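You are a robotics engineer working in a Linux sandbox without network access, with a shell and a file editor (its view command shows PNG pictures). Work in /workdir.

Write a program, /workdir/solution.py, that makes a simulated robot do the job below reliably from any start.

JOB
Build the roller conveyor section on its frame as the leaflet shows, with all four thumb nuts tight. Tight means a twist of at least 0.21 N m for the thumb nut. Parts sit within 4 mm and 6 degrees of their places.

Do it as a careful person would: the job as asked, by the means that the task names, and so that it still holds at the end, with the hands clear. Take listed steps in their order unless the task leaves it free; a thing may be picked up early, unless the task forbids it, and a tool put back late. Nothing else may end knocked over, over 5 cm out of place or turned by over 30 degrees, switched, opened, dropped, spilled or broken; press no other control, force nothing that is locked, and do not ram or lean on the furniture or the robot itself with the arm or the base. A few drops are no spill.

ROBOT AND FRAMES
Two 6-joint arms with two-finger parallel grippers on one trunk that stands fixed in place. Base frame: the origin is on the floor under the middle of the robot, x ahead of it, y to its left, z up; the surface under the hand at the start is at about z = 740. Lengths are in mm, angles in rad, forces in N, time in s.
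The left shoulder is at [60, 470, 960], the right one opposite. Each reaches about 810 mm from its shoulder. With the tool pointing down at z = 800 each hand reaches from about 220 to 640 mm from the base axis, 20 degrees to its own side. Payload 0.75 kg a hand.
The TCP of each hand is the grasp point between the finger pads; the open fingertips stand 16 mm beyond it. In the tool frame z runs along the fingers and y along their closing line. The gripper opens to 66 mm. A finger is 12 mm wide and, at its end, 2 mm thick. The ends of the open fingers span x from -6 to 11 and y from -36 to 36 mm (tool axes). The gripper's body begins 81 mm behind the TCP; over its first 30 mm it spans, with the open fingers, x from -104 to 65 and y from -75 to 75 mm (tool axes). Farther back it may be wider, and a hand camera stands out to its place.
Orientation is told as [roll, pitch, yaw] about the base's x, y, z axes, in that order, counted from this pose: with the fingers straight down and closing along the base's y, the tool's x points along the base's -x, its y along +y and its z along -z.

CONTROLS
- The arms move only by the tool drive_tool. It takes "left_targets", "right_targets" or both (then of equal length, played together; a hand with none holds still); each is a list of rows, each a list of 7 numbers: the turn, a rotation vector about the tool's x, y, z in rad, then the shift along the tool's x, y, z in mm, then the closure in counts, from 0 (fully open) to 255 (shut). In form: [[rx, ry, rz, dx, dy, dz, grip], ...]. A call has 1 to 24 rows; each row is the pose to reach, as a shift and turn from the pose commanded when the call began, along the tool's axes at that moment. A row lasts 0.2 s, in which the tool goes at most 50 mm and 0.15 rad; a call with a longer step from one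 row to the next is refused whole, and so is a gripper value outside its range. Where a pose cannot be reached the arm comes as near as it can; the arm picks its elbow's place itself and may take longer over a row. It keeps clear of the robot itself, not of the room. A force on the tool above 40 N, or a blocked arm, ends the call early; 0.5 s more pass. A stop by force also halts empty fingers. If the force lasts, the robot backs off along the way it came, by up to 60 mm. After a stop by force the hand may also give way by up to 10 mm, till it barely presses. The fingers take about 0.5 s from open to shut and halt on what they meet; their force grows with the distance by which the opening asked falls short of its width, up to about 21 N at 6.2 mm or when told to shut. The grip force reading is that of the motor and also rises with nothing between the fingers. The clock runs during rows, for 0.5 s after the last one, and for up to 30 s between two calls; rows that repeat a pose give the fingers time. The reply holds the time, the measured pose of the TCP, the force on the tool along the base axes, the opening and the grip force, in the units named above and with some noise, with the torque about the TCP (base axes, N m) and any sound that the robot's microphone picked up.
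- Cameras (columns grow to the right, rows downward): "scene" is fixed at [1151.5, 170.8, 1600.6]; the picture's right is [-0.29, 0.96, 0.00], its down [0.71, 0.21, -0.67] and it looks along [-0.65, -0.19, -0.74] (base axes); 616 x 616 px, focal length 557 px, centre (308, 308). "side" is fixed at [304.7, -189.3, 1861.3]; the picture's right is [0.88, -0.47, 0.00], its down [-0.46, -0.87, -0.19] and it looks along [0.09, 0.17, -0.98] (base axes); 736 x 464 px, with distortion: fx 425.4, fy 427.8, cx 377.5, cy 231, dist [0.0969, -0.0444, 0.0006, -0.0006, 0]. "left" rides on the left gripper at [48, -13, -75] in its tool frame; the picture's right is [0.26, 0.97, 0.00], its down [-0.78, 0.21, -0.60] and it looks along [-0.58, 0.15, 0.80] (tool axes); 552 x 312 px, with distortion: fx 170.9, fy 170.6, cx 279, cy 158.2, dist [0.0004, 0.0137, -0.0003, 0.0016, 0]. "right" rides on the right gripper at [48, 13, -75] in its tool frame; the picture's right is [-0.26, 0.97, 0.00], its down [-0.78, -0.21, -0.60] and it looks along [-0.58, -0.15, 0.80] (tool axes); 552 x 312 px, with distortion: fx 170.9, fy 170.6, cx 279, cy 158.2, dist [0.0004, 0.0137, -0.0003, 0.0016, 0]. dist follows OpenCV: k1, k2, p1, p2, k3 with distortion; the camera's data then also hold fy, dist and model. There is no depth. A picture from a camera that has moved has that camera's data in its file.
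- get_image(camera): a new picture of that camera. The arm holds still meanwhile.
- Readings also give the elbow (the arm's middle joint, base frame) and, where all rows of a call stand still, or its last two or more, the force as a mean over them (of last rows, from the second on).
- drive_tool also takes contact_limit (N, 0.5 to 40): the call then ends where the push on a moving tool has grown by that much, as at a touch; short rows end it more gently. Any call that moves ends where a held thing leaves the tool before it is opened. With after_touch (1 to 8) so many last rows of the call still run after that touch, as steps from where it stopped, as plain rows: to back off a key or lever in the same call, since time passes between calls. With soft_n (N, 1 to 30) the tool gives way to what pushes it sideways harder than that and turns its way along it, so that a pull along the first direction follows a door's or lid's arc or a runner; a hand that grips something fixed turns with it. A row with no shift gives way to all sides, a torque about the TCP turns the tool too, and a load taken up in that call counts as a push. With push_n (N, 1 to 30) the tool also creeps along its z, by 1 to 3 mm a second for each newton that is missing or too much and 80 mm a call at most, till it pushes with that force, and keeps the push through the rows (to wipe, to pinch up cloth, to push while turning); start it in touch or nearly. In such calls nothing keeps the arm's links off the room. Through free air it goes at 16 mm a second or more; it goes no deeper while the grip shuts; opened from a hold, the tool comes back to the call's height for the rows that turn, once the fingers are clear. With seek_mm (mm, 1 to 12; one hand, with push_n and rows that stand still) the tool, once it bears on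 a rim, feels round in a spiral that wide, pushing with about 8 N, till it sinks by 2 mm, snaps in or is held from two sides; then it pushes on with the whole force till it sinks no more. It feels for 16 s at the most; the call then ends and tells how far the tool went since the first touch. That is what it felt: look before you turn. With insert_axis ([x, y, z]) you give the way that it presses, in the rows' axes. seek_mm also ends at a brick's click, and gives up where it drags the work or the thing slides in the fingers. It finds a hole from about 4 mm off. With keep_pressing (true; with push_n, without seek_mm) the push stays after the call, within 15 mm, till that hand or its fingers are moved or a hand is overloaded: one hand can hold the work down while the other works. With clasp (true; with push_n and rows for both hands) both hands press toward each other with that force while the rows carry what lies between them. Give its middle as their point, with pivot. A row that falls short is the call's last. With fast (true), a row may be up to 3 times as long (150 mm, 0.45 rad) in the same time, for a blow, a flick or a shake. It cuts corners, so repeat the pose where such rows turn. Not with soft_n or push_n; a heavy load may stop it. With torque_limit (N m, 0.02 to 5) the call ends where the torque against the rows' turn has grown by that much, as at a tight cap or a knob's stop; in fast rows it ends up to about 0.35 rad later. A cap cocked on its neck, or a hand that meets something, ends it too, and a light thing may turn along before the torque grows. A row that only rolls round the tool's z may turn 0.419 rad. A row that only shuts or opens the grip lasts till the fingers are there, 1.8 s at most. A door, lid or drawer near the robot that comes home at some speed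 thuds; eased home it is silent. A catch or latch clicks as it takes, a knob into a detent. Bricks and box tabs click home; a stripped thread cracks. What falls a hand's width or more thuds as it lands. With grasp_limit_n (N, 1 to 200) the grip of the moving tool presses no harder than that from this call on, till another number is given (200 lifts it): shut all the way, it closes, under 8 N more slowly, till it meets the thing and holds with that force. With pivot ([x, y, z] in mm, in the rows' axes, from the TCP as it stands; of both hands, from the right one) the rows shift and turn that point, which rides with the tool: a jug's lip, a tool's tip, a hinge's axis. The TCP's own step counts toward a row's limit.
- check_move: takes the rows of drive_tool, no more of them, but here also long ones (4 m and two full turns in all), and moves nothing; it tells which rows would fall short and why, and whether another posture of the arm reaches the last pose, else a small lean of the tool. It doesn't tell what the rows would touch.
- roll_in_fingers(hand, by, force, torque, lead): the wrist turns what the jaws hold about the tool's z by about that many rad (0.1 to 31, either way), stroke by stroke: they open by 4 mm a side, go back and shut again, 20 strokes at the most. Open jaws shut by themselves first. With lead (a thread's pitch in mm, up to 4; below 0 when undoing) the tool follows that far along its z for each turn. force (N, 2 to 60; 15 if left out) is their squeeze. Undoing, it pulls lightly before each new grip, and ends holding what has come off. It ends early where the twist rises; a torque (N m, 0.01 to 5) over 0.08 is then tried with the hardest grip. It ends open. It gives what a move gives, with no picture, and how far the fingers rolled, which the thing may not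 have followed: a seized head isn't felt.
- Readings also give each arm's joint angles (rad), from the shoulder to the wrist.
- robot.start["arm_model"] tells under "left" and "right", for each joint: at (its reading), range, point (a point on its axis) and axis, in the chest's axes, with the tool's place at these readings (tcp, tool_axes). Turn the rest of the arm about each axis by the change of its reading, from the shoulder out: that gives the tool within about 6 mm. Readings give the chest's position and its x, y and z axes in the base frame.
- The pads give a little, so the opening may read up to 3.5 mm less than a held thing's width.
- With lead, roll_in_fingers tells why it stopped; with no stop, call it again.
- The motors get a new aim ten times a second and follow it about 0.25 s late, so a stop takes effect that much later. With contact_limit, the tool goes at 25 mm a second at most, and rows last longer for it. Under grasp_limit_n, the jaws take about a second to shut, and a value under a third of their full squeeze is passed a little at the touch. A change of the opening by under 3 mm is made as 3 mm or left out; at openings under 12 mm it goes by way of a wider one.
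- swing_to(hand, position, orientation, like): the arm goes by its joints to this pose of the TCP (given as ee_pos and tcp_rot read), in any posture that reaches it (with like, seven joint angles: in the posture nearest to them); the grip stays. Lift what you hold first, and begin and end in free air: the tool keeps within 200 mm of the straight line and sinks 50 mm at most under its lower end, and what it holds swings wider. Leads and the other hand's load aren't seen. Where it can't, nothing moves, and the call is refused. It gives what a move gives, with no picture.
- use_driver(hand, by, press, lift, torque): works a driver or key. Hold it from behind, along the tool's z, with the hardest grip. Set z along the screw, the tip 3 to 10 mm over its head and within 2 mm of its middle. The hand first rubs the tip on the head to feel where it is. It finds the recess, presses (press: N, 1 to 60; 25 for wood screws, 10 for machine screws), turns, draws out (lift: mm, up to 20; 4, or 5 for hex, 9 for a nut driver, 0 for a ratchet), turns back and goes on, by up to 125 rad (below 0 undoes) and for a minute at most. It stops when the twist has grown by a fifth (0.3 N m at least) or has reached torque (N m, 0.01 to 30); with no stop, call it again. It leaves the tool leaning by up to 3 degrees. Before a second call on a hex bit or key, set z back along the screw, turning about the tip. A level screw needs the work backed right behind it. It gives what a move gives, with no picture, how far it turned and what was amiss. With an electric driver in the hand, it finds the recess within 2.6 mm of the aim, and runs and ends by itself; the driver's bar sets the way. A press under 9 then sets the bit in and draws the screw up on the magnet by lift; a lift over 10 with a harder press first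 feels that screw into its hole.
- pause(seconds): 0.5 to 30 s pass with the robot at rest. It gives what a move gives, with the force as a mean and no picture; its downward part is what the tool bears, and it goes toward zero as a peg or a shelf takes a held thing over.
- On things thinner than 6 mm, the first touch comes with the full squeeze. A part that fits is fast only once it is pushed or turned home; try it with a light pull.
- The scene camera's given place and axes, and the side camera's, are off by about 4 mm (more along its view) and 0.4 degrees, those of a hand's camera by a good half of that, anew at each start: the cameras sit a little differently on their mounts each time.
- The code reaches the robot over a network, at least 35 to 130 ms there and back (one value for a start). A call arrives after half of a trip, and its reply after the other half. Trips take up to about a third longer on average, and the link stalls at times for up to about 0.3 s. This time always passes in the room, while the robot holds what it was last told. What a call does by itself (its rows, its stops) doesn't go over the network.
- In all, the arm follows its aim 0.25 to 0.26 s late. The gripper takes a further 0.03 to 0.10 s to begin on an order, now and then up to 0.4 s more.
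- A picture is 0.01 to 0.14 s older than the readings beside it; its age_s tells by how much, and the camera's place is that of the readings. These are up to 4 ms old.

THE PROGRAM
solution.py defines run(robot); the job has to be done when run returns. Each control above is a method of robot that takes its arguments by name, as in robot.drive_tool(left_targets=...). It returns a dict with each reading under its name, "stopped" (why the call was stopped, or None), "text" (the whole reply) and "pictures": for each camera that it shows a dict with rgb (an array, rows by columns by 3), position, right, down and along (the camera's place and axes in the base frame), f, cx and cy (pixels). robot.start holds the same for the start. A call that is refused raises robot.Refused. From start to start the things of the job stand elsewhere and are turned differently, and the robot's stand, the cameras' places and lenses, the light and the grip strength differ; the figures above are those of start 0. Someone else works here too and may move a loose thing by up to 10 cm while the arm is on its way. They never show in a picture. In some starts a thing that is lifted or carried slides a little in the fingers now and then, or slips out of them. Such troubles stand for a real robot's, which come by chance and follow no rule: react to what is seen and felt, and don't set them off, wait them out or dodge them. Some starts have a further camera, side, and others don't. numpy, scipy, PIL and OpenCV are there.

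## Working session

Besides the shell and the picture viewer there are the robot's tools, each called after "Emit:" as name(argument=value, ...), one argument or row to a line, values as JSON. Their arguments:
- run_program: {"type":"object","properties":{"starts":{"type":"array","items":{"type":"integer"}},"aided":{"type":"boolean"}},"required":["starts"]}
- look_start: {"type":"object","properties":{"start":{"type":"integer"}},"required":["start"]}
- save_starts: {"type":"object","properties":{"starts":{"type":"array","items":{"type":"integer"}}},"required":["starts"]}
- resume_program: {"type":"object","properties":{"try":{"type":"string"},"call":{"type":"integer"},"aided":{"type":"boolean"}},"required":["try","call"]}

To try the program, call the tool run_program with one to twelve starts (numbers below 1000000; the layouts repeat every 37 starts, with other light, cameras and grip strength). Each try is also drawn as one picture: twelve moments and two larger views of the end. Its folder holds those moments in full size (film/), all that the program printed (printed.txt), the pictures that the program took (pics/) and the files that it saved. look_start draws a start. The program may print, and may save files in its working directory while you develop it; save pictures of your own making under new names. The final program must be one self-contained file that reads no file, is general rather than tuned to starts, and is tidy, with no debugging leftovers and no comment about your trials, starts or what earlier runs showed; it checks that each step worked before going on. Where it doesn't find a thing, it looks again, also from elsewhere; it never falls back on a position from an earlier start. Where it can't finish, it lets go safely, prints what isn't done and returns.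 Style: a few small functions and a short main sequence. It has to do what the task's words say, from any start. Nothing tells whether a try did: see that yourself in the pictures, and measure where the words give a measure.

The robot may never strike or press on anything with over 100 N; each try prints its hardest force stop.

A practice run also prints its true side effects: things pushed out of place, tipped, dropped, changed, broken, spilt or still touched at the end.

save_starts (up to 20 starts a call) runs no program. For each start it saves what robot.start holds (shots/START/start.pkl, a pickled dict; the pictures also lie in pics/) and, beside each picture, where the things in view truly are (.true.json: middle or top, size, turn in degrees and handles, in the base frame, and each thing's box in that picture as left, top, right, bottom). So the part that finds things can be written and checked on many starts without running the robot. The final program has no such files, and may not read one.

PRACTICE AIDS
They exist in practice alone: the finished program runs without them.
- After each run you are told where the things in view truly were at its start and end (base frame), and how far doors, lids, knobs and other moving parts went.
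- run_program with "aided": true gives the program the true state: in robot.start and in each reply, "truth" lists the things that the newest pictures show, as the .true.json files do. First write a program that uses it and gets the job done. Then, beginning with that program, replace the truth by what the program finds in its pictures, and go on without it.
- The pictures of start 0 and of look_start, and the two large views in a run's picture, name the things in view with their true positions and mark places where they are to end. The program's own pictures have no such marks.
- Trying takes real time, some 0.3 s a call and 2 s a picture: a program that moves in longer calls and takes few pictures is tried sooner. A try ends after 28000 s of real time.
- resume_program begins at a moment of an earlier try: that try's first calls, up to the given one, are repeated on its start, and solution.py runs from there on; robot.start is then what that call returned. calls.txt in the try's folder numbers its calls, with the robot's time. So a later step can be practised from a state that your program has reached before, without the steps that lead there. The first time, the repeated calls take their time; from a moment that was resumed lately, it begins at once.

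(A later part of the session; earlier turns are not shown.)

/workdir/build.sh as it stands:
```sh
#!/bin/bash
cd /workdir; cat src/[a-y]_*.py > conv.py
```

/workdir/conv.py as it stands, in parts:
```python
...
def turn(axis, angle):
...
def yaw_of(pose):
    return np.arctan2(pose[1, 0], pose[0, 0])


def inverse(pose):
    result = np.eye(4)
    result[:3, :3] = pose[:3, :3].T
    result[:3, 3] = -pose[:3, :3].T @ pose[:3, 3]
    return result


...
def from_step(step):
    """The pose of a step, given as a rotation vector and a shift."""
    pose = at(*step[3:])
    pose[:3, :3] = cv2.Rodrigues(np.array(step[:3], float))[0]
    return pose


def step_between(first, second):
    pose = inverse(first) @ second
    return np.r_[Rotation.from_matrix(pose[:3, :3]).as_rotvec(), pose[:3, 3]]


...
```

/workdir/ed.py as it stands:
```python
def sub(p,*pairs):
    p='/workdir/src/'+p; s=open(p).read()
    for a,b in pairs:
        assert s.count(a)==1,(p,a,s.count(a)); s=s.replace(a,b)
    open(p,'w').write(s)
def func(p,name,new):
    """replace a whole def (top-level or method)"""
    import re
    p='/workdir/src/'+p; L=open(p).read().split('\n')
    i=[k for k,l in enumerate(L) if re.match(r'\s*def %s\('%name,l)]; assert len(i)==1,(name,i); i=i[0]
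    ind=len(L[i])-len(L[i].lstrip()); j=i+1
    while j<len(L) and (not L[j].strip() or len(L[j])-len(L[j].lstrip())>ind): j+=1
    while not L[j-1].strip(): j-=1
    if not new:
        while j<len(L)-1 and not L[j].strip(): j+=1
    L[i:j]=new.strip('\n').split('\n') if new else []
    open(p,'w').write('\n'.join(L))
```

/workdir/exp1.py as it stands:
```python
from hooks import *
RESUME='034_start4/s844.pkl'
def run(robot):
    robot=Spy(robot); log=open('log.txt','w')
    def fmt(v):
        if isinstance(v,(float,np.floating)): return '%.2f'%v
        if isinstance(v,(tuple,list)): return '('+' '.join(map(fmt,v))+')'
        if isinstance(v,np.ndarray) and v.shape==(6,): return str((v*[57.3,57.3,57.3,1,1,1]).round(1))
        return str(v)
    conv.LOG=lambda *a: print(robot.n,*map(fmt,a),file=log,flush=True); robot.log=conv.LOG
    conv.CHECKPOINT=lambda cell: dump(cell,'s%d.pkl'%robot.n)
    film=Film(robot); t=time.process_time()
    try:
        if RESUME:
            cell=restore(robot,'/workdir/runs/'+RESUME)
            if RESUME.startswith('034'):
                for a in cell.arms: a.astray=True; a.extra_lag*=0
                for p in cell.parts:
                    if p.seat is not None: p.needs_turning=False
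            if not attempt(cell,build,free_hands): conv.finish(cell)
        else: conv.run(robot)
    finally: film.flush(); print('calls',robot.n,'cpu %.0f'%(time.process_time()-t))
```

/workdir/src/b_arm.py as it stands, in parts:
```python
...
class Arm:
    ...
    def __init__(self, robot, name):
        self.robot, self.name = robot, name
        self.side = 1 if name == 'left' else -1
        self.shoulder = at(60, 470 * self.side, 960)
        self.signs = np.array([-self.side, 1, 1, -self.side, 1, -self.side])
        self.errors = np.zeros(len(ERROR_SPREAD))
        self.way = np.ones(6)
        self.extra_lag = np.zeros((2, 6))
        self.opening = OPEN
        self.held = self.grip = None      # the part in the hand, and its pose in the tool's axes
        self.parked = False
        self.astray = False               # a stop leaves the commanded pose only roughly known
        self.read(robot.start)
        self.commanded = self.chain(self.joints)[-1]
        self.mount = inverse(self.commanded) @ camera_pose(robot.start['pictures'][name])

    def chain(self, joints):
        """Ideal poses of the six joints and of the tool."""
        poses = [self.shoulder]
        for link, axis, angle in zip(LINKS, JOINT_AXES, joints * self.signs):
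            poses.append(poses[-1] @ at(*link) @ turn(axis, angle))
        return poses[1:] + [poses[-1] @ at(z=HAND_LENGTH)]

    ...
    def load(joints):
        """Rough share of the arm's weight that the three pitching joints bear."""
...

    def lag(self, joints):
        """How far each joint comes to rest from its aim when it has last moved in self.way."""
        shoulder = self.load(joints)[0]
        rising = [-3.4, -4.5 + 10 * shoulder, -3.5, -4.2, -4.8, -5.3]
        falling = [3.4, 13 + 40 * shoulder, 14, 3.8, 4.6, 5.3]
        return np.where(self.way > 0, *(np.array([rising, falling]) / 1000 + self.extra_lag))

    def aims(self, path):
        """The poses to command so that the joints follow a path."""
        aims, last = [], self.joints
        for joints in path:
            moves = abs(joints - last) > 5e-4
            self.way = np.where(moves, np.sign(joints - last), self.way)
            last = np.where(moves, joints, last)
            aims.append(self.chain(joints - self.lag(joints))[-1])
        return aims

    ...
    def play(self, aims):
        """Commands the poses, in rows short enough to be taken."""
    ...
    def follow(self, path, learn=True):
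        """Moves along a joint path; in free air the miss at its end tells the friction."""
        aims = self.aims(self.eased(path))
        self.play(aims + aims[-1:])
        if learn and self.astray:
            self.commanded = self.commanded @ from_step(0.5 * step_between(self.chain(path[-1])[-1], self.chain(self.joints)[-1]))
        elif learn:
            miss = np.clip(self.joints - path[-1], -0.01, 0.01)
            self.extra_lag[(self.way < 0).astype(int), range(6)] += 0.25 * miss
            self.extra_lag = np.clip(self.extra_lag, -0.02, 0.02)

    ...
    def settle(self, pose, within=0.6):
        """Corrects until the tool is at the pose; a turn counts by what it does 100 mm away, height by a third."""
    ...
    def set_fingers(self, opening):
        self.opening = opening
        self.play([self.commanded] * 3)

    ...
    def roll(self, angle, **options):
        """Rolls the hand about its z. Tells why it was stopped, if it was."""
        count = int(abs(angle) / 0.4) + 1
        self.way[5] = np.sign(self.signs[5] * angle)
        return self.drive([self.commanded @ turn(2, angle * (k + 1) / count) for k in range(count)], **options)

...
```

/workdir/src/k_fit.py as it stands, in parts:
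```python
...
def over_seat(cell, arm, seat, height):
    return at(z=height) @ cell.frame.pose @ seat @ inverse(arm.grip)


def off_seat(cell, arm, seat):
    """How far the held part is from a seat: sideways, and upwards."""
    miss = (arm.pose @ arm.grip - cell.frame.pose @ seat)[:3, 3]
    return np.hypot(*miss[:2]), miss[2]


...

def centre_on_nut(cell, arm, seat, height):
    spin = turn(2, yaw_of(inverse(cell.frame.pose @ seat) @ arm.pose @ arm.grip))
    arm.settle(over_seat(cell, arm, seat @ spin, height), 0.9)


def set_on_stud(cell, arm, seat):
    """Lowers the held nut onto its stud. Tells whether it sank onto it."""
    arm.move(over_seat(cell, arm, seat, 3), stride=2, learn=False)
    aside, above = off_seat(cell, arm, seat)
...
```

```bash
cd /workdir; awk '$1>=990 && $1<=1016' runs/037_start4/forces.txt; awk '$1>=1056 && $1<=1090' runs/037_start4/forces.txt; awk '$1>=1115 && $1<=1124' runs/037_start4/forces.txt
```

```text
990 drive l 2 p [520. 113. 829.] F [-10.   7.   3.] M [0.1 0.  0. ] w 38.6 q [0.65 1.   0.71 0.03 1.43 2.73]
991 drive l 2 p [521. 114. 828.] F [-8.  5.  3.] M [0.1 0.1 0. ] w 38.6 q [0.65 1.   0.71 0.03 1.43 2.73]
992 drive l 3 p [520. 113. 828.] F [-18.  13.   0.] M [-0.1 -0.3  0. ] w 28.3 q [0.65 1.01 0.7  0.03 1.44 2.73]
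993 drive l 14 p [521. 114. 827.] F [ 7. -6.  6.] M [0.4 0.3 0. ] w 28.1 q [ 0.65  1.01  0.7   0.03  1.43 -2.74]
994 drive l 2 p [521. 114. 827.] F [-7.  5.  3.] M [-0.2  0.  -0.1] w 28.1 q [ 0.65  1.01  0.7   0.03  1.43 -2.75]
995 drive l 3 p [521. 114. 829.] F [-15.  11.  -1.] M [-0.2 -0.2  0. ] w 38.2 q [ 0.65  1.01  0.69  0.03  1.44 -2.75]
996 drive l 14 p [522. 115. 824.] F [-2.  1.  1.] M [0. 0. 0.] w 38.2 q [0.65 1.02 0.7  0.03 1.43 2.74]
997 drive l 2 p [520. 114. 824.] F [ 3. -0. -5.] M [-0.2 -0.2  0. ] w 38.2 q [0.65 1.02 0.7  0.03 1.43 2.75]
998 drive l 2 p [520. 114. 825.] F [ 4. -4. -6.] M [-0.2 -0.2  0. ] w 38.2 q [0.65 1.02 0.7  0.03 1.43 2.74]
999 drive l 3 p [520. 114. 825.] F [ 17. -15.   0.] M [0.3 0.  0. ] w 28.8 q [0.65 1.02 0.7  0.03 1.43 2.74]
1000 drive l 14 p [519. 117. 824.] F [-4.  3.  0.] M [-0.2 -0.3 -0.1] w 28.1 q [ 0.65  1.01  0.71  0.03  1.44 -0.7 ]
1001 drive l 2 p [519. 117. 824.] F [ 27. -21.  -8.] M [ 0.2  0.5 -0.1] w 28.1 q [ 0.65  1.    0.74  0.03  1.42 -0.68]
1002 drive l 3 p [521. 115. 838.] F [ 1. -1. -6.] M [-0.2 -0.2 -0.1] w 38.0 q [ 0.65  0.98  0.74  0.03  1.42 -0.67]
1003 drive l 5 p [523. 114. 843.] F [ 17. -13.  -1.] M [ 0.3  0.2 -0. ] w 38.0 q [0.65 0.97 0.72 0.03 1.42 0.99]
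1004 drive l 2 p [524. 110. 840.] F [-18.  14.   0.] M [ 0.2  0.1 -0.1] w 38.0 q [0.65 0.98 0.71 0.03 1.41 1.02]
1005 drive l 2 p [524. 110. 838.] F [-14.  11.   1.] M [-0.2 -0.2  0. ] w 37.7 q [0.65 1.   0.69 0.03 1.43 1.01]
1006 drive l 2 p [524. 110. 838.] F [ 4. -3. 14.] M [0.2 0.  0. ] w 37.7 q [0.65 0.99 0.71 0.03 1.42 1.  ]
1007 drive l 2 p [523. 111. 838.] F [-6.  4. 11.] M [-0.1 -0.3  0.1] w 36.6 q [0.65 0.99 0.71 0.03 1.42 0.99]
1008 drive l 2 p [523. 111. 838.] F [ 16. -14.  20.] M [0.5 0.3 0. ] w 36.6 q [0.65 0.99 0.71 0.03 1.42 0.99]
1009 drive l 2 p [523. 111. 838.] F [ 1. -2. 20.] M [ 0.  -0.2  0. ] w 36.3 q [0.65 0.99 0.71 0.03 1.42 0.99]
1010 drive l 2 p [523. 111. 838.] F [ 17. -16.  28.] M [ 0.5  0.4 -0. ] w 36.1 q [0.65 0.99 0.71 0.03 1.42 0.99]
1011 drive l 2 p [524. 110. 838.] F [ 13. -10.   4.] M [ 0.2  0.3 -0. ] w 37.7 q [0.65 0.99 0.71 0.03 1.42 0.99]
1012 drive l 2 p [524. 112. 838.] F [ 6. -4. -0.] M [-0.1 -0.2  0. ] w 38.0 q [0.65 0.99 0.71 0.03 1.42 0.99]
1013 drive l 3 p [523. 112. 840.] F [-1.  2. -1.] M [-0.1 -0.1  0. ] w 49.9 q [0.65 0.99 0.7  0.03 1.43 0.99]
1014 drive l 6 p [523. 116. 900.] F [12. -9. -3.] M [-0.2 -0.2 -0. ] w 49.9 q [0.64 0.88 0.71 0.03 1.48 0.99]
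1015 drive l 2 p [519. 121. 932.] F [ 18. -14.   2.] M [-0.2 -0.3 -0. ] w 49.9 q [0.64 0.81 0.74 0.04 1.5  0.99]
1016 swing l 0 p [518. 121. 928.] F [ 0. -1.  3.] M [0.  0.2 0. ] w 49.9 q [0.64 0.82 0.74 0.04 1.51 0.99]
1056 drive l 3 p [513. 118. 877.] F [ 4. -3.  5.] M [ 0.2  0.2 -0. ] w 46.0 q [ 0.65  0.91  0.74  0.03  1.49 -0.96]
1057 drive l 4 p [519. 116. 856.] F [-17.  13.   1.] M [ 0.2  0.3 -0. ] w 46.0 q [ 0.65  0.97  0.69  0.03  1.49 -0.96]
1058 drive l 2 p [520. 114. 855.] F [-19.  15.  -1.] M [-0.1 -0.3  0. ] w 46.0 q [ 0.65  0.98  0.66  0.03  1.5  -0.96]
1060 drive l 5 p [520. 114. 826.] F [ 2. -1.  3.] M [ 0.1  0.3 -0. ] w 46.0 q [ 0.65  1.01  0.71  0.03  1.43 -0.96]
1061 drive l 3 p [520. 114. 826.] F [-4.  2.  6.] M [-0.1 -0.2  0. ] w 28.8 q [ 0.65  1.01  0.71  0.03  1.42 -0.96]
1062 drive l 5 p [520. 113. 824.] F [-12.   8.  -6.] M [-0.  -0.2 -0. ] w 28.3 q [ 0.65  1.    0.73  0.03  1.41 -1.18]
1063 drive l 2 p [520. 113. 824.] F [ 5. -2.  0.] M [ 0.   0.6 -0.1] w 28.3 q [ 0.65  1.01  0.72  0.03  1.42 -1.15]
1064 drive l 3 p [520. 113. 824.] F [-9.  7. -1.] M [-0.1  0.   0. ] w 38.2 q [ 0.65  1.01  0.72  0.03  1.42 -1.15]
1065 drive l 6 p [521. 112. 825.] F [ 14. -10.  -0.] M [ 0.2  0.2 -0.1] w 38.2 q [0.65 1.01 0.72 0.03 1.41 1.  ]
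1066 drive l 2 p [522. 114. 840.] F [ 15. -12.  -4.] M [-0.1 -0.3 -0.1] w 38.2 q [0.65 0.98 0.72 0.03 1.42 1.02]
1067 drive l 2 p [522. 114. 832.] F [-13.  10.   1.] M [-0.  0.  0.] w 38.2 q [0.65 0.99 0.72 0.03 1.42 1.01]
1068 drive l 2 p [520. 115. 830.] F [-8.  7.  1.] M [-0.1 -0.3  0. ] w 38.2 q [0.65 0.99 0.72 0.03 1.42 1.  ]
1069 drive l 2 p [521. 113. 827.] F [ 5. -4.  5.] M [ 0.1  0.3 -0. ] w 38.2 q [0.65 1.   0.73 0.03 1.41 1.  ]
1070 drive l 2 p [520. 113. 828.] F [-11.   8.   0.] M [-0.  -0.1  0. ] w 38.2 q [0.65 1.   0.72 0.03 1.42 1.  ]
1071 drive l 2 p [520. 114. 825.] F [ 6. -4.  3.] M [0.2 0.2 0. ] w 38.2 q [0.65 1.   0.72 0.03 1.41 0.99]
1072 drive l 2 p [519. 117. 826.] F [ 21. -17.  -2.] M [ 0.   0.2 -0. ] w 38.2 q [0.65 1.   0.72 0.03 1.43 0.99]
1073 drive l 2 p [520. 114. 824.] F [-16.  12.   1.] M [-0.1 -0.1 -0. ] w 38.2 q [0.65 1.   0.73 0.03 1.41 0.99]
1074 drive l 3 p [519. 114. 823.] F [-14.  13.   1.] M [-0.3 -0.2 -0. ] w 28.1 q [0.65 1.01 0.72 0.02 1.42 1.  ]
1075 drive l 1 p [520. 114. 823.] F [ 4. -3.  8.] M [0.1 0.3 0.1] w 28.1 q [0.65 1.01 0.72 0.03 1.42 0.97]
1076 drive l 1 p [520. 114. 822.] F [ 13. -10.  11.] M [0.4 0.4 0.1] w 28.1 q [0.65 1.01 0.72 0.03 1.41 0.93]
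1077 drive l 1 p [519. 114. 823.] F [-15.  13.   0.] M [-0.3 -0.3  0.2] w 28.1 q [0.65 1.01 0.72 0.03 1.42 0.89]
1078 drive l 1 p [520. 114. 822.] F [ 13. -10.  11.] M [0.4 0.3 0.2] w 28.1 q [0.65 1.01 0.72 0.03 1.42 0.85]
1079 drive l 1 p [520. 114. 822.] F [-2.  1.  7.] M [0.2 0.  0.2] w 28.1 q [0.65 1.01 0.72 0.03 1.41 0.82]
1080 drive l 1 p [520. 114. 822.] F [ 14. -10.  10.] M [0.3 0.3 0.2] w 28.1 q [0.65 1.   0.73 0.03 1.41 0.77]
1081 drive l 1 p [520. 114. 822.] F [-9.  8.  4.] M [-0.4 -0.2  0.3] w 28.1 q [0.65 1.   0.73 0.03 1.41 0.74]
1082 drive l 1 p [520. 114. 822.] F [ 13. -10.  10.] M [0.2 0.3 0.3] w 28.1 q [0.65 1.   0.73 0.03 1.41 0.7 ]
1083 drive l 1 p [520. 115. 822.] F [-5.  4.  3.] M [-0.   0.2  0.4] w 28.1 q [0.65 1.01 0.72 0.03 1.41 0.66]
1084 drive l 1 p [520. 114. 822.] F [ 13. -10.  10.] M [0.2 0.2 0.3] w 28.1 q [0.65 1.   0.73 0.03 1.41 0.62]
1085 drive l 1 p [520. 115. 822.] F [ 6. -4.  6.] M [0.1 0.3 0.4] w 28.1 q [0.65 1.   0.73 0.02 1.41 0.59]
1086 drive l 2 p [520. 114. 822.] F [1. 1. 7.] M [-0.   0.4 -0. ] w 28.1 q [0.65 1.   0.73 0.02 1.41 0.59]
1087 drive l 3 p [520. 114. 821.] F [-18.  15.   1.] M [-0.2 -0.2  0. ] w 36.8 q [0.65 1.01 0.72 0.02 1.42 0.59]
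1088 drive l 6 p [515. 116. 863.] F [ 9. -8. -3.] M [ 0. -0.  0.] w 37.0 q [0.65 0.95 0.7  0.02 1.49 0.59]
1089 drive l 4 p [504. 124. 916.] F [ 15. -12.  -0.] M [-0.2 -0.2 -0. ] w 66.0 q [0.65 0.84 0.72 0.02 1.58 0.59]
1090 swing l 0 p [503. 125. 913.] F [-0.  0.  3.] M [0.1 0.  0. ] w 66.0 q [0.65 0.85 0.73 0.02 1.58 0.59]
1115 drive r 2 p [ 339. -166.  790.] F [ 4.  4. -6.] M [ 0.  -0.1 -0.1] w 65.8 q [ 0.71  0.41  2.06  0.56  0.48 -1.4 ]
1116 drive r 3 p [ 338. -165.  790.] F [ 9.  8. -3.] M [-0.2  0.1  0.1] w 32.9 q [ 0.71  0.41  2.06  0.58  0.48 -1.41]
1117 drive l 23 p [508. 123. 794.] F [-30.  18.   9.] M [-0.2 -0.7  0.2] w 32.9 q [ 0.54  0.84  1.2   0.41  0.96 -1.28]
1117 drive r 23 p [ 504. -216.  789.] F [-20.  -7.   6.] M [ 0.1 -0.6 -0.2] w 32.9 q [ 0.4   0.7   1.5   0.43  0.86 -1.51]
1118 drive l 3 p [508. 123. 794.] F [-19.  10.   2.] M [-0.2 -0.8  0.4] w 32.9 q [ 0.55  0.84  1.2   0.4   0.97 -1.28]
1118 drive r 3 p [ 503. -216.  789.] F [-13.  -5.   5.] M [ 0.  -0.7 -0.3] w 32.9 q [ 0.4   0.7   1.5   0.43  0.86 -1.51]
1119 drive l 2 p [508. 123. 794.] F [-18.  10.   2.] M [-0.2 -0.8  0.4] w 32.9 q [ 0.55  0.84  1.19  0.4   0.98 -1.27]
1120 drive l 3 p [509. 123. 795.] F [-12.   8.   2.] M [-0.1 -0.   0. ] w 66.0 q [ 0.55  0.84  1.19  0.39  0.98 -1.26]
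1121 drive l 6 p [509. 136. 832.] F [14. -9. -4.] M [-0.1 -0.2  0.1] w 66.0 q [ 0.53  0.76  1.21  0.37  1.05 -1.25]
1122 drive r 2 p [ 503. -216.  789.] F [-14.  -6.   4.] M [-0.  -0.8 -0.3] w 33.1 q [ 0.4   0.7   1.5   0.43  0.86 -1.51]
1123 drive r 3 p [ 503. -216.  788.] F [-11.  -4.   2.] M [ 0.  -0.3 -0.1] w 66.0 q [ 0.4   0.7   1.49  0.43  0.87 -1.51]
1124 drive r 6 p [ 503. -231.  821.] F [11.  4. -5.] M [ 0.1 -0.3 -0.1] w 66.0 q [ 0.37  0.63  1.5   0.41  0.95 -1.5 ]
```

```bash
cd /workdir; python - <<'E'
from ed import *
func('b_arm.py','lag','''
    def lag(self, joints):
        """How far each joint comes to rest from its aim when it has last moved in self.way; if 0, midway between."""
        shoulder = self.load(joints)[0]
        rising, falling = self.extra_lag + np.array([[-3.4, -4.5 + 10 * shoulder, -3.5, -4.2, -4.8, -5.3],
                                                     [3.4, 13 + 40 * shoulder, 14, 3.8, 4.6, 5.3]]) / 1000
        return (rising + falling) / 2 + self.way * (rising - falling) / 2
''')
sub('b_arm.py',("        aims, last = [], self.joints\n","        aims, last, self.way = [], self.joints, np.zeros(6)\n"),
("self.way = np.ones(6)","self.way = np.zeros(6)"),
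("""            self.commanded = self.commanded @ from_step(0.5 * step_between(self.chain(path[-1])[-1], self.chain(self.joints)[-1]))
""","""            self.commanded = self.commanded @ turn(2, self.signs[5] * (self.joints - path[-1])[5])
"""),
("+= 0.25 * miss\n","+= 0.25 * miss * abs(self.way)\n"),
("        self.play([self.commanded] * 3)","        self.play(self.aims([self.joints]) * 3)"),
("        self.way[5] = np.sign(self.signs[5] * angle)\n",""))
func('k_fit.py','centre_on_nut','''
def centre_on_nut(cell, arm, seat, height):
    """Brings the open fingers round the nut; if they have risen off it, from above."""
    seat = seat @ turn(2, yaw_of(inverse(cell.frame.pose @ seat) @ arm.pose @ arm.grip))
    if off_seat(cell, arm, seat)[1] > height + 9:
        arm.settle(over_seat(cell, arm, seat, height + 22), 0.9)
    arm.settle(over_seat(cell, arm, seat, height), 0.9)
''')
E
./build.sh; sed -i "s/^RESUME=.*/RESUME=None/" exp1.py; python -c "import exp1"
```

```text
(no output)
```

Emit:
run_program(
  starts=[38,39,40,42],
  aided=true,
)

```text
start 38: the program ran to its end; ended at 226 s after 120 calls; force stops 1, the hardest at 40 N; side effects: lane nut3 is still touched; picture: runs/038_start38/film.png
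truly, at the start (base frame, mm): steel roller middle [443.0, 345.0, 761.0], turned 0.0 degrees; steel roller middle [551.0, 345.0, 761.0], turned 180.0 degrees; steel roller middle [599.0, 345.0, 761.0], turned 0.0 degrees; brake roller middle [495.0, 345.0, 761.0], turned 0.0 degrees; steel roller middle [703.0, 345.0, 761.0], turned 0.0 degrees; brake roller middle [651.0, 345.0, 761.0], turned 0.0 degrees; end stop middle [620.0, -315.0, 789.0], turned -90.0 degrees; guide bar middle [607.0, -439.0, 748.0], turned -15.0 degrees; guide bar middle [591.0, -230.0, 748.0], turned 3.0 degrees; thumb nut middle [454.0, 165.0, 748.0], turned -177.0 degrees; thumb nut middle [385.0, 358.0, 748.0], turned -147.0 degrees; thumb nut middle [432.0, -16.0, 748.0], turned 138.0 degrees; thumb nut middle [401.0, 149.0, 748.0], turned -158.0 degrees; conveyor frame middle [600.0, 50.0, 777.0], turned -90.0 degrees
truly, at the end (base frame, mm): steel roller middle [443.0, 345.0, 761.0], turned 0.0 degrees; steel roller middle [551.0, 345.0, 761.0], turned 180.0 degrees; steel roller middle [599.0, 345.0, 761.0], turned 0.0 degrees; brake roller middle [495.0, 345.0, 761.0], turned 0.0 degrees; steel roller middle [703.0, 345.0, 761.0], turned 0.0 degrees; brake roller middle [651.0, 345.0, 761.0], turned 0.0 degrees; end stop middle [620.0, -315.0, 789.0], turned -90.0 degrees; guide bar middle [607.0, -439.0, 748.0], turned -15.0 degrees; guide bar middle [591.0, -230.0, 748.0], turned 3.0 degrees; thumb nut middle [441.0, 486.0, 748.0], turned -147.0 degrees; thumb nut middle [385.0, 358.0, 748.0], turned -147.0 degrees; thumb nut middle [405.0, -332.0, 748.0], turned 168.0 degrees; thumb nut middle [434.0, -490.0, 749.0], turned -147.0 degrees
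Setback: the right arm was stopped: stopped in row 6 (right hand): the force on the tool passed its limit at 40 N (the readings are from after the stop); the commanded pose is now the measured one
Setback: the thumb nut cannot be put down there
Setback: the thumb nut cannot be put down there
Setback: the thumb nut cannot be put down there
Setback: the thumb nut cannot be put down there
Not done: steel roller to slot 5; steel roller to slot 3; steel roller to slot 2; steel roller to slot 1; brake roller to slot 6; brake roller to slot 4; end stop to its channel; guide bar to the near rail; guide bar to the far rail; thumb nut to the stud at -89, -110; thumb nut to the stud at +89, -110; thumb nut to the stud at -89, +110; thumb nut to the stud at +89, +110
calls 120 cpu 20

start 39: the program ran to its end; ended at 1563 s after 915 calls; force stops 0; side effects: none; picture: runs/038_start39/film.png
truly, at the start (base frame, mm): steel roller middle [393.0, 245.0, 761.0], turned 0.0 degrees; steel roller middle [501.0, 245.0, 761.0], turned 180.0 degrees; steel roller middle [549.0, 245.0, 761.0], turned 0.0 degrees; brake roller middle [445.0, 245.0, 761.0], turned 0.0 degrees; steel roller middle [653.0, 245.0, 761.0], turned 0.0 degrees; brake roller middle [601.0, 245.0, 761.0], turned 0.0 degrees; end stop middle [570.0, -415.0, 789.0], turned -90.0 degrees; guide bar middle [544.0, -286.0, 748.0], turned -1.0 degrees; guide bar middle [544.0, -354.0, 748.0], turned -177.0 degrees; thumb nut middle [333.0, 242.0, 748.0], turned 37.0 degrees; thumb nut middle [383.0, -22.0, 748.0], turned -139.0 degrees; thumb nut middle [403.0, -176.0, 748.0], turned -146.0 degrees; thumb nut middle [340.0, -199.0, 748.0], turned -173.0 degrees; conveyor frame middle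 [550.0, -50.0, 777.0], turned -90.0 degrees
truly, at the end (base frame, mm): steel roller middle [542.0, -19.0, 780.0], turned 90.0 degrees; steel roller middle [542.0, 32.0, 780.0], turned -90.0 degrees; steel roller middle [543.0, -118.0, 780.0], turned -90.0 degrees; brake roller middle [540.0, -168.0, 780.0], turned -90.0 degrees; steel roller middle [542.0, 82.0, 780.0], turned -90.0 degrees; brake roller middle [543.0, -69.0, 780.0], turned 90.0 degrees; end stop middle [542.0, -205.0, 791.0], turned -90.0 degrees; guide bar middle [453.0, -53.0, 796.0], turned -90.0 degrees; guide bar middle [630.0, -54.0, 796.0], turned 90.0 degrees; thumb nut middle [426.0, 385.0, 748.0], turned 67.0 degrees; thumb nut middle [434.0, 474.0, 748.0], turned -33.0 degrees; thumb nut middle [633.0, -177.0, 816.0], turned 17.0 degrees; thumb nut middle [453.0, -163.0, 812.0], turned -150.0 degrees
Setback: the thumb nut has slipped from the fingers
Setback: not found: thumb nut
Setback: not found: thumb nut
Setback: not found: thumb nut
Not done: thumb nut to the stud at +89, -110; thumb nut to the stud at -89, +110; thumb nut to the stud at +89, +110
calls 915 cpu 86

start 40: the program ran to its end; ended at 1652 s after 1029 calls; force stops 1, the hardest at 40 N; side effects: none; picture: runs/038_start40/film.png
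truly, at the start (base frame, mm): steel roller middle [343.0, 345.0, 761.0], turned 0.0 degrees; steel roller middle [451.0, 345.0, 761.0], turned 180.0 degrees; steel roller middle [499.0, 345.0, 761.0], turned 0.0 degrees; brake roller middle [395.0, 345.0, 761.0], turned 0.0 degrees; steel roller middle [603.0, 345.0, 761.0], turned 0.0 degrees; brake roller middle [551.0, 345.0, 761.0], turned 0.0 degrees; end stop middle [520.0, -315.0, 789.0], turned -90.0 degrees; guide bar middle [459.0, -168.0, 748.0], turned -1.0 degrees; guide bar middle [584.0, -268.0, 748.0], turned 0.0 degrees; thumb nut middle [349.0, -114.0, 748.0], turned -140.0 degrees; thumb nut middle [327.0, 179.0, 748.0], turned -138.0 degrees; thumb nut middle [347.0, 64.0, 748.0], turned 86.0 degrees; thumb nut middle [298.0, -25.0, 748.0], turned -43.0 degrees; conveyor frame middle [500.0, 50.0, 777.0], turned -90.0 degrees
truly, at the end (base frame, mm): steel roller middle [492.0, 82.0, 780.0], turned 90.0 degrees; steel roller middle [493.0, 132.0, 780.0], turned -90.0 degrees; steel roller middle [490.0, -17.0, 780.0], turned 90.0 degrees; brake roller middle [492.0, -68.0, 780.0], turned 90.0 degrees; steel roller middle [492.0, 182.0, 780.0], turned 90.0 degrees; brake roller middle [491.0, 32.0, 780.0], turned 90.0 degrees; end stop middle [491.0, -104.0, 791.0], turned -90.0 degrees; guide bar middle [404.0, 49.0, 796.0], turned -90.0 degrees; guide bar middle [582.0, 49.0, 796.0], turned -90.0 degrees; thumb nut middle [403.0, -62.0, 812.0], turned 162.0 degrees; thumb nut middle [403.0, 158.0, 812.0], turned 136.0 degrees; thumb nut middle [581.0, 158.0, 812.0], turned 21.0 degrees; thumb nut middle [581.0, -62.0, 812.0], turned -34.0 degrees
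Setback: the arms were stopped: stopped in row 5 (right hand): the force on the tool passed its limit at 40 N (the readings are from after the stop); the commanded pose is now the measured one
calls 1029 cpu 64

start 42: the program ran to its end; ended at 1873 s after 1157 calls; force stops 0; side effects: none; picture: runs/038_start42/film.png
truly, at the start (base frame, mm): steel roller middle [343.0, 345.0, 761.0], turned 0.0 degrees; steel roller middle [451.0, 345.0, 761.0], turned 180.0 degrees; steel roller middle [499.0, 345.0, 761.0], turned 0.0 degrees; brake roller middle [395.0, 345.0, 761.0], turned 0.0 degrees; steel roller middle [603.0, 345.0, 761.0], turned 0.0 degrees; brake roller middle [551.0, 345.0, 761.0], turned 0.0 degrees; end stop middle [520.0, -315.0, 789.0], turned -90.0 degrees; guide bar middle [489.0, -180.0, 748.0], turned 3.0 degrees; guide bar middle [463.0, -249.0, 748.0], turned 0.0 degrees; thumb nut middle [313.0, 223.0, 748.0], turned 33.0 degrees; thumb nut middle [644.0, 194.0, 748.0], turned -95.0 degrees; thumb nut middle [297.0, 94.0, 748.0], turned -7.0 degrees; thumb nut middle [321.0, -8.0, 748.0], turned 88.0 degrees; conveyor frame middle [500.0, 50.0, 777.0], turned -90.0 degrees
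truly, at the end (base frame, mm): steel roller middle [493.0, 80.0, 780.0], turned 90.0 degrees; steel roller middle [493.0, 131.0, 780.0], turned -90.0 degrees; steel roller middle [493.0, -19.0, 780.0], turned -91.0 degrees; brake roller middle [490.0, -70.0, 780.0], turned 89.0 degrees; steel roller middle [495.0, 180.0, 780.0], turned 89.0 degrees; brake roller middle [492.0, 30.0, 780.0], turned 89.0 degrees; end stop middle [491.0, -106.0, 791.0], turned -91.0 degrees; guide bar middle [404.0, 47.0, 796.0], turned -91.0 degrees; guide bar middle [582.0, 45.0, 796.0], turned -91.0 degrees; thumb nut middle [405.0, 157.0, 812.0], turned 138.0 degrees; thumb nut middle [593.0, 161.0, 748.0], turned -160.0 degrees; thumb nut middle [580.0, -66.0, 812.0], turned 33.0 degrees; thumb nut middle [402.0, -63.0, 812.0], turned 92.0 degrees
Setback: the right arm was stopped: stopped in row 6 (right hand): the held thing left the tool; the commanded pose is now the measured one
Setback: the thumb nut has slipped from the fingers
Setback: not found: thumb nut
Setback: not found: thumb nut
Setback: not found: thumb nut
Not done: thumb nut to the stud at +89, +110
calls 1157 cpu 100
```

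```bash
cd /workdir; for d in runs/03[89]_* runs/04[01]_*; do echo == $d; grep -e TROUBLE -e TRUTH -e unsettled -e SOUND $d/log.txt | cut -c1-150 | head -30; done
```

```text
== runs/038_start38
7 TRUTH conveyor leaflet [912.  74. 873.] -97.00 0
120 TROUBLE the right arm was stopped: stopped in row 6 (right hand): the force on the tool passed its limit at 40 N (the readings are from after the 
120 TROUBLE the thumb nut cannot be put down there
120 TROUBLE the thumb nut cannot be put down there
120 TROUBLE the thumb nut cannot be put down there
120 TROUBLE the thumb nut cannot be put down there
== runs/038_start39
13 TRUTH conveyor leaflet [ 854. -121.  873.] -92.00 0
202 unsettled left [-0.3 -0.1 -0.  -0.1  2.2  1. ] [63.  62.2 36.  -0.2  1.2  1.1] False
644 unsettled right [ 0.1  0.1  0.2  0.1 -1.9 -0.1] [33.7 37.3 78.8  0.   1.1 -2.7] False
646 TROUBLE the thumb nut has slipped from the fingers
649 TRUTH thumb nut [ 479. -205.  816.] 17.00 39
734 TROUBLE not found: thumb nut
805 TROUBLE not found: thumb nut
876 TROUBLE not found: thumb nut
== runs/038_start40
9 TRUTH conveyor leaflet [776.  -3. 873.] -90.00 0
594 unsettled right [-0.2 -0.1  0.1  0.1  0.7  2.3] [ 51.8  17.9 114.6  -0.    0.8  -1. ] True
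770 unsettled left [-0.2  0.2 -0.   0.2  0.9  3.1] [61.7 37.8 78.7 -0.   1.1  1. ] True
798 unsettled left [ 0.2  0.1 -0.1  0.9 -0.4  1.6] [ 52.1  26.2 111.5   0.5   0.5  -1.1] False
898 unsettled left [-0.2  0.1 -0.3  0.3  0.6  2.5] [41.3 48.6 58.4 -0.   1.3  1. ] True
934 TROUBLE the arms were stopped: stopped in row 5 (right hand): the force on the tool passed its limit at 40 N (the readings are from after the stop
== runs/038_start42
7 TRUTH conveyor leaflet [801.  76. 873.] -87.00 0
417 TROUBLE the right arm was stopped: stopped in row 6 (right hand): the held thing left the tool; the commanded pose is now the measured one
638 unsettled right [-0.9  0.9 -0.   4.6  1.7  3. ] [56.3 25.9 99.9  0.   1.  -1. ] True
692 unsettled right [-0.  -0.2  0.3  0.9  0.8  0.7] [40.4 47.1 60.3  0.   1.3 -2.8] False
718 TRUTH steel roller [378. 133. 780.] 90.00 90
730 unsettled right [-0.2  0.4  0.   1.2  1.7  4.1] [40.2 47.6 59.6  0.   1.3 -1. ] True
830 unsettled left [ 0.3  0.1 -0.   2.1 -1.9  1. ] [ 55.2  25.8 100.3   0.1   1.    1. ] True
832 TRUTH thumb nut [ 289. -110.  812.] 93.00 0
835 TRUTH steel roller [381. 135. 780.] 90.00 90
878 TRUTH thumb nut [558. 159. 748.] -129.00 180
884 TROUBLE the thumb nut has slipped from the fingers
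971 TROUBLE not found: thumb nut
1046 TROUBLE not found: thumb nut
1125 TROUBLE not found: thumb nut
== runs/04[01]_*grep: runs/04[01]_*/log.txt: No such file or directory
```

```bash
cd /workdir; tail -12 runs/038_start38/log.txt | cut -c1-150; tail -12 runs/038_start38/forces.txt; echo; awk '$1>=612 && $1<=650' runs/038_start39/log.txt | cut -c1-150;  awk '$1>=626 && $1<=650' runs/038_start39/forces.txt
```

```text
94 held (0.52 33) [-0.  -0.  -0.  -0.  -0.2  0.4] [0.1 0.1 0.1 0.5 0.1 0.5]
99 move thumb nut [403.93 151.33 748.49] [ 440.  -480.   748.5] right 14.02
103 sight thumb nut 0.81 [ 0.  -0.  -0.   0.3  0.3  0.1]
106 still thumb nut 0.26 [ 0.   0.  -0.   0.1  0.9  0.1]
117 slip? (0.44 28) (0.78 46) [ 0.   0.2  0.   2.8  0.7 -0.8] [-0.   9.4  0.   6.  -0.7 12.6]
117 held (0.80 47) [-0.1  9.6  0.   8.9 -0.1 11.8] [0.5 0.5 1.  5.5 1.2 0.1]
120 STOP drive_tool stopped in row 6 (right hand): the force on the tool passed its limit at 40 N (the reading
120 TROUBLE the right arm was stopped: stopped in row 6 (right hand): the force on the tool passed its limit at 40 N (the readings are from after the 
120 TROUBLE the thumb nut cannot be put down there
120 TROUBLE the thumb nut cannot be put down there
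120 TROUBLE the thumb nut cannot be put down there
120 TROUBLE the thumb nut cannot be put down there
108 drive r 2 p [407. 133. 756.] F [-10. -18.   5.] M [ 0.2 -0.1  0. ] w 46.0 q [1.04 1.14 0.83 0.03 0.52 0.06]
109 drive r 2 p [408. 135. 758.] F [-7. -9.  0.] M [-0.  -0.1 -0. ] w 46.0 q [1.04 1.14 0.83 0.04 0.51 0.06]
110 drive r 2 p [408. 134. 758.] F [ 4.  8. -3.] M [ 0. -0. -0.] w 46.0 q [1.04 1.14 0.83 0.03 0.52 0.06]
111 drive r 3 p [408. 133. 758.] F [4. 3. 1.] M [ 0.1 -0.  -0.1] w 28.8 q [1.04 1.14 0.83 0.02 0.52 0.06]
112 drive r 4 p [407. 133. 778.] F [11. 20. -6.] M [-0. -0. -0.] w 28.8 q [1.04 1.1  0.84 0.03 0.55 0.05]
113 drive r 8 p [405. 132. 910.] F [-1. -0. -5.] M [ 0.2 -0.2 -0. ] w 28.8 q [1.04 0.92 0.74 0.04 0.84 0.04]
114 drive r 24 p [ 419. -146.  917.] F [ 9.  6. -4.] M [-0.  -0.2 -0.1] w 28.8 q [ 0.57  0.23  1.94  0.86  0.54 -1.19]
115 drive r 19 p [ 441. -488.  923.] F [-9.  6.  1.] M [-0.1 -0.2 -0.2] w 28.8 q [-0.42  0.24  1.94  0.82  1.24 -2.06]
116 drive r 7 p [ 444. -489.  804.] F [-8.  2.  4.] M [0.2 0.1 0.2] w 28.8 q [-0.41  0.52  2.    0.94  1.01 -2.34]
118 drive r 4 p [ 444. -500.  781.] F [-6.  4.  5.] M [-0.3  0.  -0.1] w 28.8 q [-0.5   0.66  1.95  1.07  1.11 -2.53]
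119 drive r 2 p [ 442. -499.  780.] F [-3.  3.  4.] M [-0.2 -0.  -0.2] w 28.8 q [-0.5   0.67  1.96  1.06  1.12 -2.53]
120 drive r 6 p [ 446. -499.  766.] F [ 0. -2.  4.] M [-0.2  0.  -0. ] w 28.4 q [-0.5   0.72  1.93  1.09  1.11 -2.58]

612 sight thumb nut 0.71 [-0.   0.   0.  -0.3  0.7 -0.1]
615 still thumb nut 0.58 [-0.   0.   0.   0.3 -0.2 -0.1]
623 slip? (0.58 36) (0.53 33) [ 0.   1.9  0.   0.1  0.2 -0.9] [-0.  -2.7 -0.   0.2 -0.2 -0.7]
623 held (0.55 34) [-0.   0.   0.   0.2  0.2 -1. ] [0.1 0.1 0.1 0.6 0.2 0.8]
631 line (0.63 17.70) 1.36
632 nut on 0.14 8.09
633 stroke 6.75 0.11 28.80 (4.78 8.04) False
644 unsettled right [ 0.1  0.1  0.2  0.1 -1.9 -0.1] [33.7 37.3 78.8  0.   1.1 -2.7] False
646 STOP drive_tool stopped in row 5 (right hand): the torque grew by the amount asked; the commanded pose is 
646 stroke 6.43 0.14 16.40 (15.53 13.83) True
646 TROUBLE the thumb nut has slipped from the fingers
649 TRUTH thumb nut [ 479. -205.  816.] 17.00 39
626 drive r 2 p [ 478. -188.  845.] F [ 0. -0. -5.] M [ 0. -0. -0.] w 28.8 q [ 0.59  0.63  1.36  0.01  1.13 -1.03]
627 drive r 2 p [ 478. -188.  844.] F [8. 5. 1.] M [-0.1  0.2 -0. ] w 28.8 q [ 0.59  0.63  1.36  0.01  1.12 -1.03]
628 drive r 2 p [ 476. -190.  842.] F [3. 2. 4.] M [ 0.1 -0.  -0. ] w 28.8 q [ 0.59  0.63  1.37  0.01  1.12 -1.03]
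629 drive r 2 p [ 478. -190.  843.] F [-12.  -8.   0.] M [-0.2  0.2 -0. ] w 28.8 q [ 0.59  0.63  1.36  0.01  1.12 -1.04]
630 drive r 2 p [ 478. -189.  843.] F [ 2.  1. -2.] M [ 0.1 -0.2  0. ] w 28.8 q [ 0.59  0.63  1.36  0.01  1.12 -1.04]
631 drive r 2 p [ 476. -189.  842.] F [7. 5. 0.] M [ 0.1 -0.2  0. ] w 28.8 q [ 0.59  0.63  1.36  0.01  1.13 -1.04]
632 drive r 9 p [ 477. -189.  833.] F [-1.  0. 12.] M [-0.2  0.4  0. ] w 28.8 q [ 0.59  0.65  1.38  0.01  1.09 -1.04]
633 drive r 10 p [ 480. -191.  833.] F [ 6.  1. 15.] M [-0.2  0.3  0.1] w 28.8 q [0.58 0.65 1.38 0.01 1.08 2.74]
634 drive r 2 p [ 480. -191.  833.] F [2. 0. 0.] M [-0.1  0.1  0. ] w 28.8 q [0.58 0.64 1.38 0.01 1.08 2.74]
635 drive r 3 p [ 480. -191.  833.] F [ 0.  0. -1.] M [-0.1 -0.   0. ] w 37.8 q [0.58 0.64 1.38 0.01 1.08 2.74]
636 drive r 14 p [ 480. -190.  834.] F [ 4.  3. -1.] M [ 0.1  0.1 -0. ] w 37.8 q [ 0.58  0.64  1.38  0.01  1.08 -2.74]
637 drive r 2 p [ 478. -188.  832.] F [-13. -10.   2.] M [ 0.1 -0.3 -0. ] w 37.8 q [ 0.59  0.65  1.38  0.01  1.09 -2.73]
638 drive r 2 p [ 478. -188.  832.] F [-8. -6.  1.] M [-0.  -0.2  0. ] w 37.8 q [ 0.59  0.65  1.38  0.01  1.09 -2.74]
639 drive r 2 p [ 478. -189.  832.] F [-13.  -9.   2.] M [ 0.  -0.3  0. ] w 37.8 q [ 0.59  0.65  1.37  0.01  1.1  -2.74]
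640 drive r 2 p [ 478. -190.  831.] F [-1. -2.  5.] M [ 0.  -0.1  0. ] w 38.1 q [ 0.59  0.65  1.37  0.01  1.09 -2.74]
641 drive r 2 p [ 478. -190.  831.] F [ 4.  2. -2.] M [ 0.1 -0.2 -0. ] w 37.8 q [ 0.59  0.65  1.37  0.01  1.09 -2.74]
642 drive r 2 p [ 477. -190.  831.] F [-7. -6. -3.] M [ 0.1 -0.3  0.1] w 37.8 q [ 0.59  0.65  1.37  0.01  1.1  -2.74]
643 drive r 2 p [ 477. -190.  830.] F [12.  5.  2.] M [-0.3  0.2 -0. ] w 38.1 q [ 0.59  0.65  1.38  0.01  1.09 -2.74]
644 drive r 2 p [ 477. -190.  831.] F [-12. -10.   1.] M [ 0.  -0.2  0. ] w 38.1 q [ 0.59  0.65  1.38  0.01  1.1  -2.74]
645 drive r 3 p [ 481. -195.  836.] F [ 7. -1.  3.] M [-0.3  0.2  0. ] w 17.4 q [ 0.58  0.64  1.37  0.    1.1  -2.74]
646 drive r 14 p [ 478. -204.  838.] F [1. 0. 3.] M [-0.  -0.   0.1] w 16.4 q [ 0.57  0.64  1.38 -0.01  1.13 -1.15]
647 drive r 2 p [ 478. -204.  838.] F [ 6.  2. -2.] M [0.  0.1 0. ] w 16.1 q [ 0.57  0.64  1.38 -0.01  1.14 -1.15]
648 drive r 3 p [ 478. -201.  839.] F [-1. -1. -6.] M [ 0.2 -0.2  0. ] w 27.9 q [ 0.57  0.64  1.38 -0.    1.13 -1.15]
649 drive r 6 p [ 479. -196.  891.] F [-1. -1. -7.] M [ 0.1 -0.3  0. ] w 27.9 q [ 0.58  0.56  1.32 -0.    1.23 -1.14]
650 swing l 0 p [ 295.  492. 1028.] F [-0. -0.  1.] M [0. 0. 0.] w 66.0 q [-0.01 -0.38  2.06 -0.1   1.49 -0.06]
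```

```bash
cd /workdir; awk '$1>=385 && $1<=470' runs/038_start42/log.txt | grep -v seated | cut -c1-150; awk '$1>=408 && $1<=420' runs/038_start42/forces.txt; awk '$1>=845 && $1<=885' runs/038_start42/log.txt | cut -c1-150;  awk '$1>=870 && $1<=885' runs/038_start42/forces.txt; echo;  awk '$1>=928 && $1<=936' runs/038_start40/forces.txt
```

```text
394 slide [385.  42.] [ 0.   0.  -0.5 -1.6 -3.3  0. ] (33.00 32.80)
395 slide [385.  42.] [ 0.   0.  -0.2 -1.1 -1.5  0. ] (33.00 32.80)
407 FIT guide bar [-89.   0.] right 7.9 -7.00 [-8.9   0.   10.51]
411 sight guide bar 0.99 [ 0.   0.  -0.2 -0.7 -1.   0.1]
414 still guide bar 1.00 [ 0.  -0.  -0.1  0.   0.2  0. ]
417 STOP drive_tool stopped in row 6 (right hand): the held thing left the tool; the commanded pose is now the
417 TROUBLE the right arm was stopped: stopped in row 6 (right hand): the held thing left the tool; the commanded pose is now the measured one
449 FIT guide bar [-89.   0.] right 7.8 0.00 [-8.5  0.  12. ]
452 sight guide bar 0.98 [-0.  -0.   0.2  0.2 -0.2  0.6]
455 still guide bar 0.96 [ 0.  -0.   0.   0.5  0.1 -0. ]
465 slip? (0.93 88) (0.93 88) [-0.1 -0.8 -0.4  0.5  0.3 -1.1] [-0.   0.1  0.   0.   0.1 -0.3]
465 held (0.96 65) [-0.1 -0.3 -0.2 -0.6 -0.2 -0.7] [0.6 0.1 0.1 0.6 0.1 0.4]
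469 line (0.32 35.38) 0.81
470 lower 18.00 (1.13 16.90)
408 swing l 0 p [ 298.  471. 1025.] F [10. -0.  3.] M [ 0.1 -0.2  0. ] w 66.0 q [-0.07 -0.36  2.06  0.07  1.5  -0.07]
409 drive r 13 p [ 407. -187.  916.] F [-10.  -8.  -1.] M [-0.2  0.2  0. ] w 65.8 q [0.64 0.47 1.4  0.1  1.41 0.58]
410 drive r 5 p [ 407. -187.  841.] F [4. 2. 4.] M [-0.2  0.3  0. ] w 65.8 q [0.64 0.56 1.51 0.1  1.21 0.55]
412 drive r 10 p [ 490. -184.  810.] F [-16.  -9.   2.] M [ 0.2 -0.3 -0.1] w 45.8 q [0.56 0.84 1.09 0.09 1.35 0.48]
413 drive r 4 p [ 488. -184.  793.] F [4. 3. 3.] M [-0.2  0.3  0. ] w 45.8 q [0.56 0.86 1.12 0.09 1.3  0.49]
415 drive r 5 p [ 484. -184.  762.] F [4. 2. 4.] M [-0.2  0.3  0. ] w 45.8 q [0.56 0.9  1.15 0.09 1.23 0.49]
416 drive r 3 p [ 484. -184.  762.] F [-5. -2. -1.] M [-0.1  0.   0. ] w 29.3 q [0.56 0.91 1.15 0.09 1.23 0.48]
417 drive r 6 p [ 484. -184.  800.] F [ 0. -0.  0.] M [0.  0.1 0. ] w 0.0 q [0.56 0.84 1.14 0.09 1.3  0.48]
418 drive r 2 p [ 485. -183.  802.] F [ 7.  5. -4.] M [-0.1  0.1 -0. ] w 0.0 q [0.56 0.83 1.14 0.09 1.3  0.48]
419 drive r 3 p [ 486. -183.  804.] F [ 5.  2. -4.] M [-0.  0.  0.] w 12.1 q [0.56 0.83 1.14 0.09 1.3  0.48]
420 drive r 6 p [ 494. -181.  856.] F [-3. -1. -6.] M [ 0.2 -0.3 -0. ] w 12.1 q [0.55 0.76 1.08 0.09 1.39 0.49]
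848 still thumb nut 0.61 [ 0.   0.   0.  -0.  -0.  -0.1]
857 slip? (0.54 34) (0.52 33) [-0.   1.2 -0.   0.3 -0.  -1. ] [ 0.   2.7  0.  -0.9 -0.2  0.8]
857 held (0.56 35) [-0.   0.   0.   0.6  0.1 -1.3] [0.1 0.1 0.1 0.4 0.2 0.6]
861 line (0.72 18.19) 1.04
862 nut on 0.65 7.62
863 stroke 7.13 0.06 28.60 (1.77 7.54) False
870 stroke 6.04 -0.00 28.80 (1.11 6.37) False
876 stroke 4.96 -0.01 28.20 (3.89 8.16) False
878 TRUTH thumb nut [558. 159. 748.] -129.00 180
884 stroke 3.87 -0.02 0.00 (1.44 6.79) False
884 TROUBLE the thumb nut has slipped from the fingers
870 drive l 14 p [470. 115. 834.] F [11. -9. -0.] M [ 0.2  0.2 -0. ] w 28.8 q [ 0.69  0.82  1.05  0.08  1.29 -2.74]
871 drive l 2 p [470. 115. 834.] F [-4.  3. -0.] M [-0.2 -0.2  0. ] w 28.8 q [ 0.69  0.82  1.05  0.08  1.29 -2.74]
872 drive l 3 p [470. 115. 834.] F [ 1. -1. -1.] M [-0.   0.1  0. ] w 37.8 q [ 0.69  0.82  1.05  0.07  1.29 -2.74]
873 drive l 14 p [470. 115. 834.] F [ 9. -8.  0.] M [ 0.2  0.2 -0. ] w 37.8 q [0.69 0.82 1.06 0.07 1.29 2.73]
874 drive l 2 p [468. 115. 833.] F [-11.   8.  -0.] M [-0.1 -0.2  0. ] w 37.8 q [0.69 0.82 1.06 0.08 1.29 2.73]
875 drive l 3 p [468. 114. 834.] F [ 2. -2. -2.] M [-0.1  0.   0. ] w 28.2 q [0.69 0.82 1.06 0.08 1.29 2.73]
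876 drive l 14 p [472. 117. 835.] F [ 7. -4.  0.] M [ 0.2  0.1 -0. ] w 28.2 q [ 0.68  0.82  1.05  0.07  1.29 -2.73]
877 drive l 2 p [472. 117. 835.] F [ 4. -3. -0.] M [ 0.   0.1 -0. ] w 28.2 q [ 0.68  0.82  1.05  0.07  1.29 -2.73]
878 drive l 3 p [472. 117. 835.] F [-6.  5. -1.] M [-0.2 -0.1  0. ] w 38.1 q [ 0.68  0.82  1.05  0.07  1.29 -2.73]
879 drive l 14 p [473. 116. 836.] F [ 9. -7.  0.] M [ 0.2  0.2 -0.1] w 38.1 q [0.68 0.82 1.05 0.07 1.29 2.74]
880 drive l 2 p [466. 117. 829.] F [-7.  6.  1.] M [-0.1 -0.1  0. ] w 38.1 q [0.69 0.82 1.06 0.08 1.3  2.74]
881 drive l 2 p [470. 115. 832.] F [ 0.  2. -5.] M [0.  0.1 0. ] w 38.1 q [0.69 0.82 1.05 0.08 1.29 2.74]
882 drive l 2 p [469. 114. 832.] F [ 5. -4.  0.] M [-0.  -0.2 -0. ] w 38.1 q [0.69 0.82 1.05 0.08 1.29 2.74]
883 drive l 3 p [469. 114. 834.] F [-5.  5. -2.] M [-0.1  0.   0. ] w 0.0 q [0.69 0.82 1.05 0.08 1.29 2.74]
884 drive l 14 p [470. 114. 834.] F [-0. -0.  0.] M [ 0.  0. -0.] w 0.0 q [ 0.69  0.82  1.05  0.08  1.29 -2.74]
885 drive l 2 p [470. 114. 834.] F [-3.  2. -2.] M [-0.2 -0.1  0. ] w 0.0 q [ 0.69  0.82  1.05  0.07  1.29 -2.74]

928 drive l 2 p [291. 171. 793.] F [ 7. -7. -5.] M [ 0.1  0.  -0. ] w 66.0 q [ 0.76  0.34  2.18  0.66  0.48 -1.46]
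929 drive l 3 p [290. 171. 793.] F [-4.  2.  0.] M [-0.1 -0.4  0.4] w 32.8 q [ 0.76  0.34  2.18  0.65  0.48 -1.46]
930 drive r 4 p [ 292. -177.  816.] F [1. 2. 5.] M [-0.1  0.2  0.2] w 66.0 q [ 0.78  0.24  2.22  0.56  0.46 -1.34]
931 drive r 2 p [ 292. -175.  815.] F [-3. -5.  5.] M [-0.1  0.2  0.2] w 66.0 q [ 0.78  0.25  2.22  0.57  0.45 -1.34]
932 drive r 5 p [ 292. -165.  791.] F [-4. -7.  4.] M [-0.1  0.2  0.1] w 66.0 q [ 0.8   0.34  2.2   0.65  0.4  -1.42]
933 drive r 3 p [ 295. -165.  792.] F [-0.  1. -0.] M [ 0.2 -0.5 -0.3] w 41.8 q [ 0.79  0.34  2.2   0.65  0.39 -1.42]
934 drive l 23 p [297. 173. 793.] F [7. 2. 4.] M [-0.   0.1 -0.1] w 33.0 q [ 0.74  0.35  2.16  0.65  0.52 -1.48]
934 drive r 23 p [ 300. -160.  789.] F [ 8.  6. -0.] M [-0.1  0.3  0.1] w 42.0 q [ 0.78  0.37  2.15  0.62  0.44 -1.4 ]
935 drive l 2 p [297. 173. 793.] F [-0.  6. -7.] M [-0.2 -0.5  0.2] w 33.0 q [ 0.74  0.35  2.16  0.65  0.52 -1.48]
936 drive l 3 p [295. 170. 793.] F [-1.  1. -3.] M [-0.  -0.1 -0. ] w 44.9 q [ 0.75  0.35  2.16  0.65  0.52 -1.48]
```

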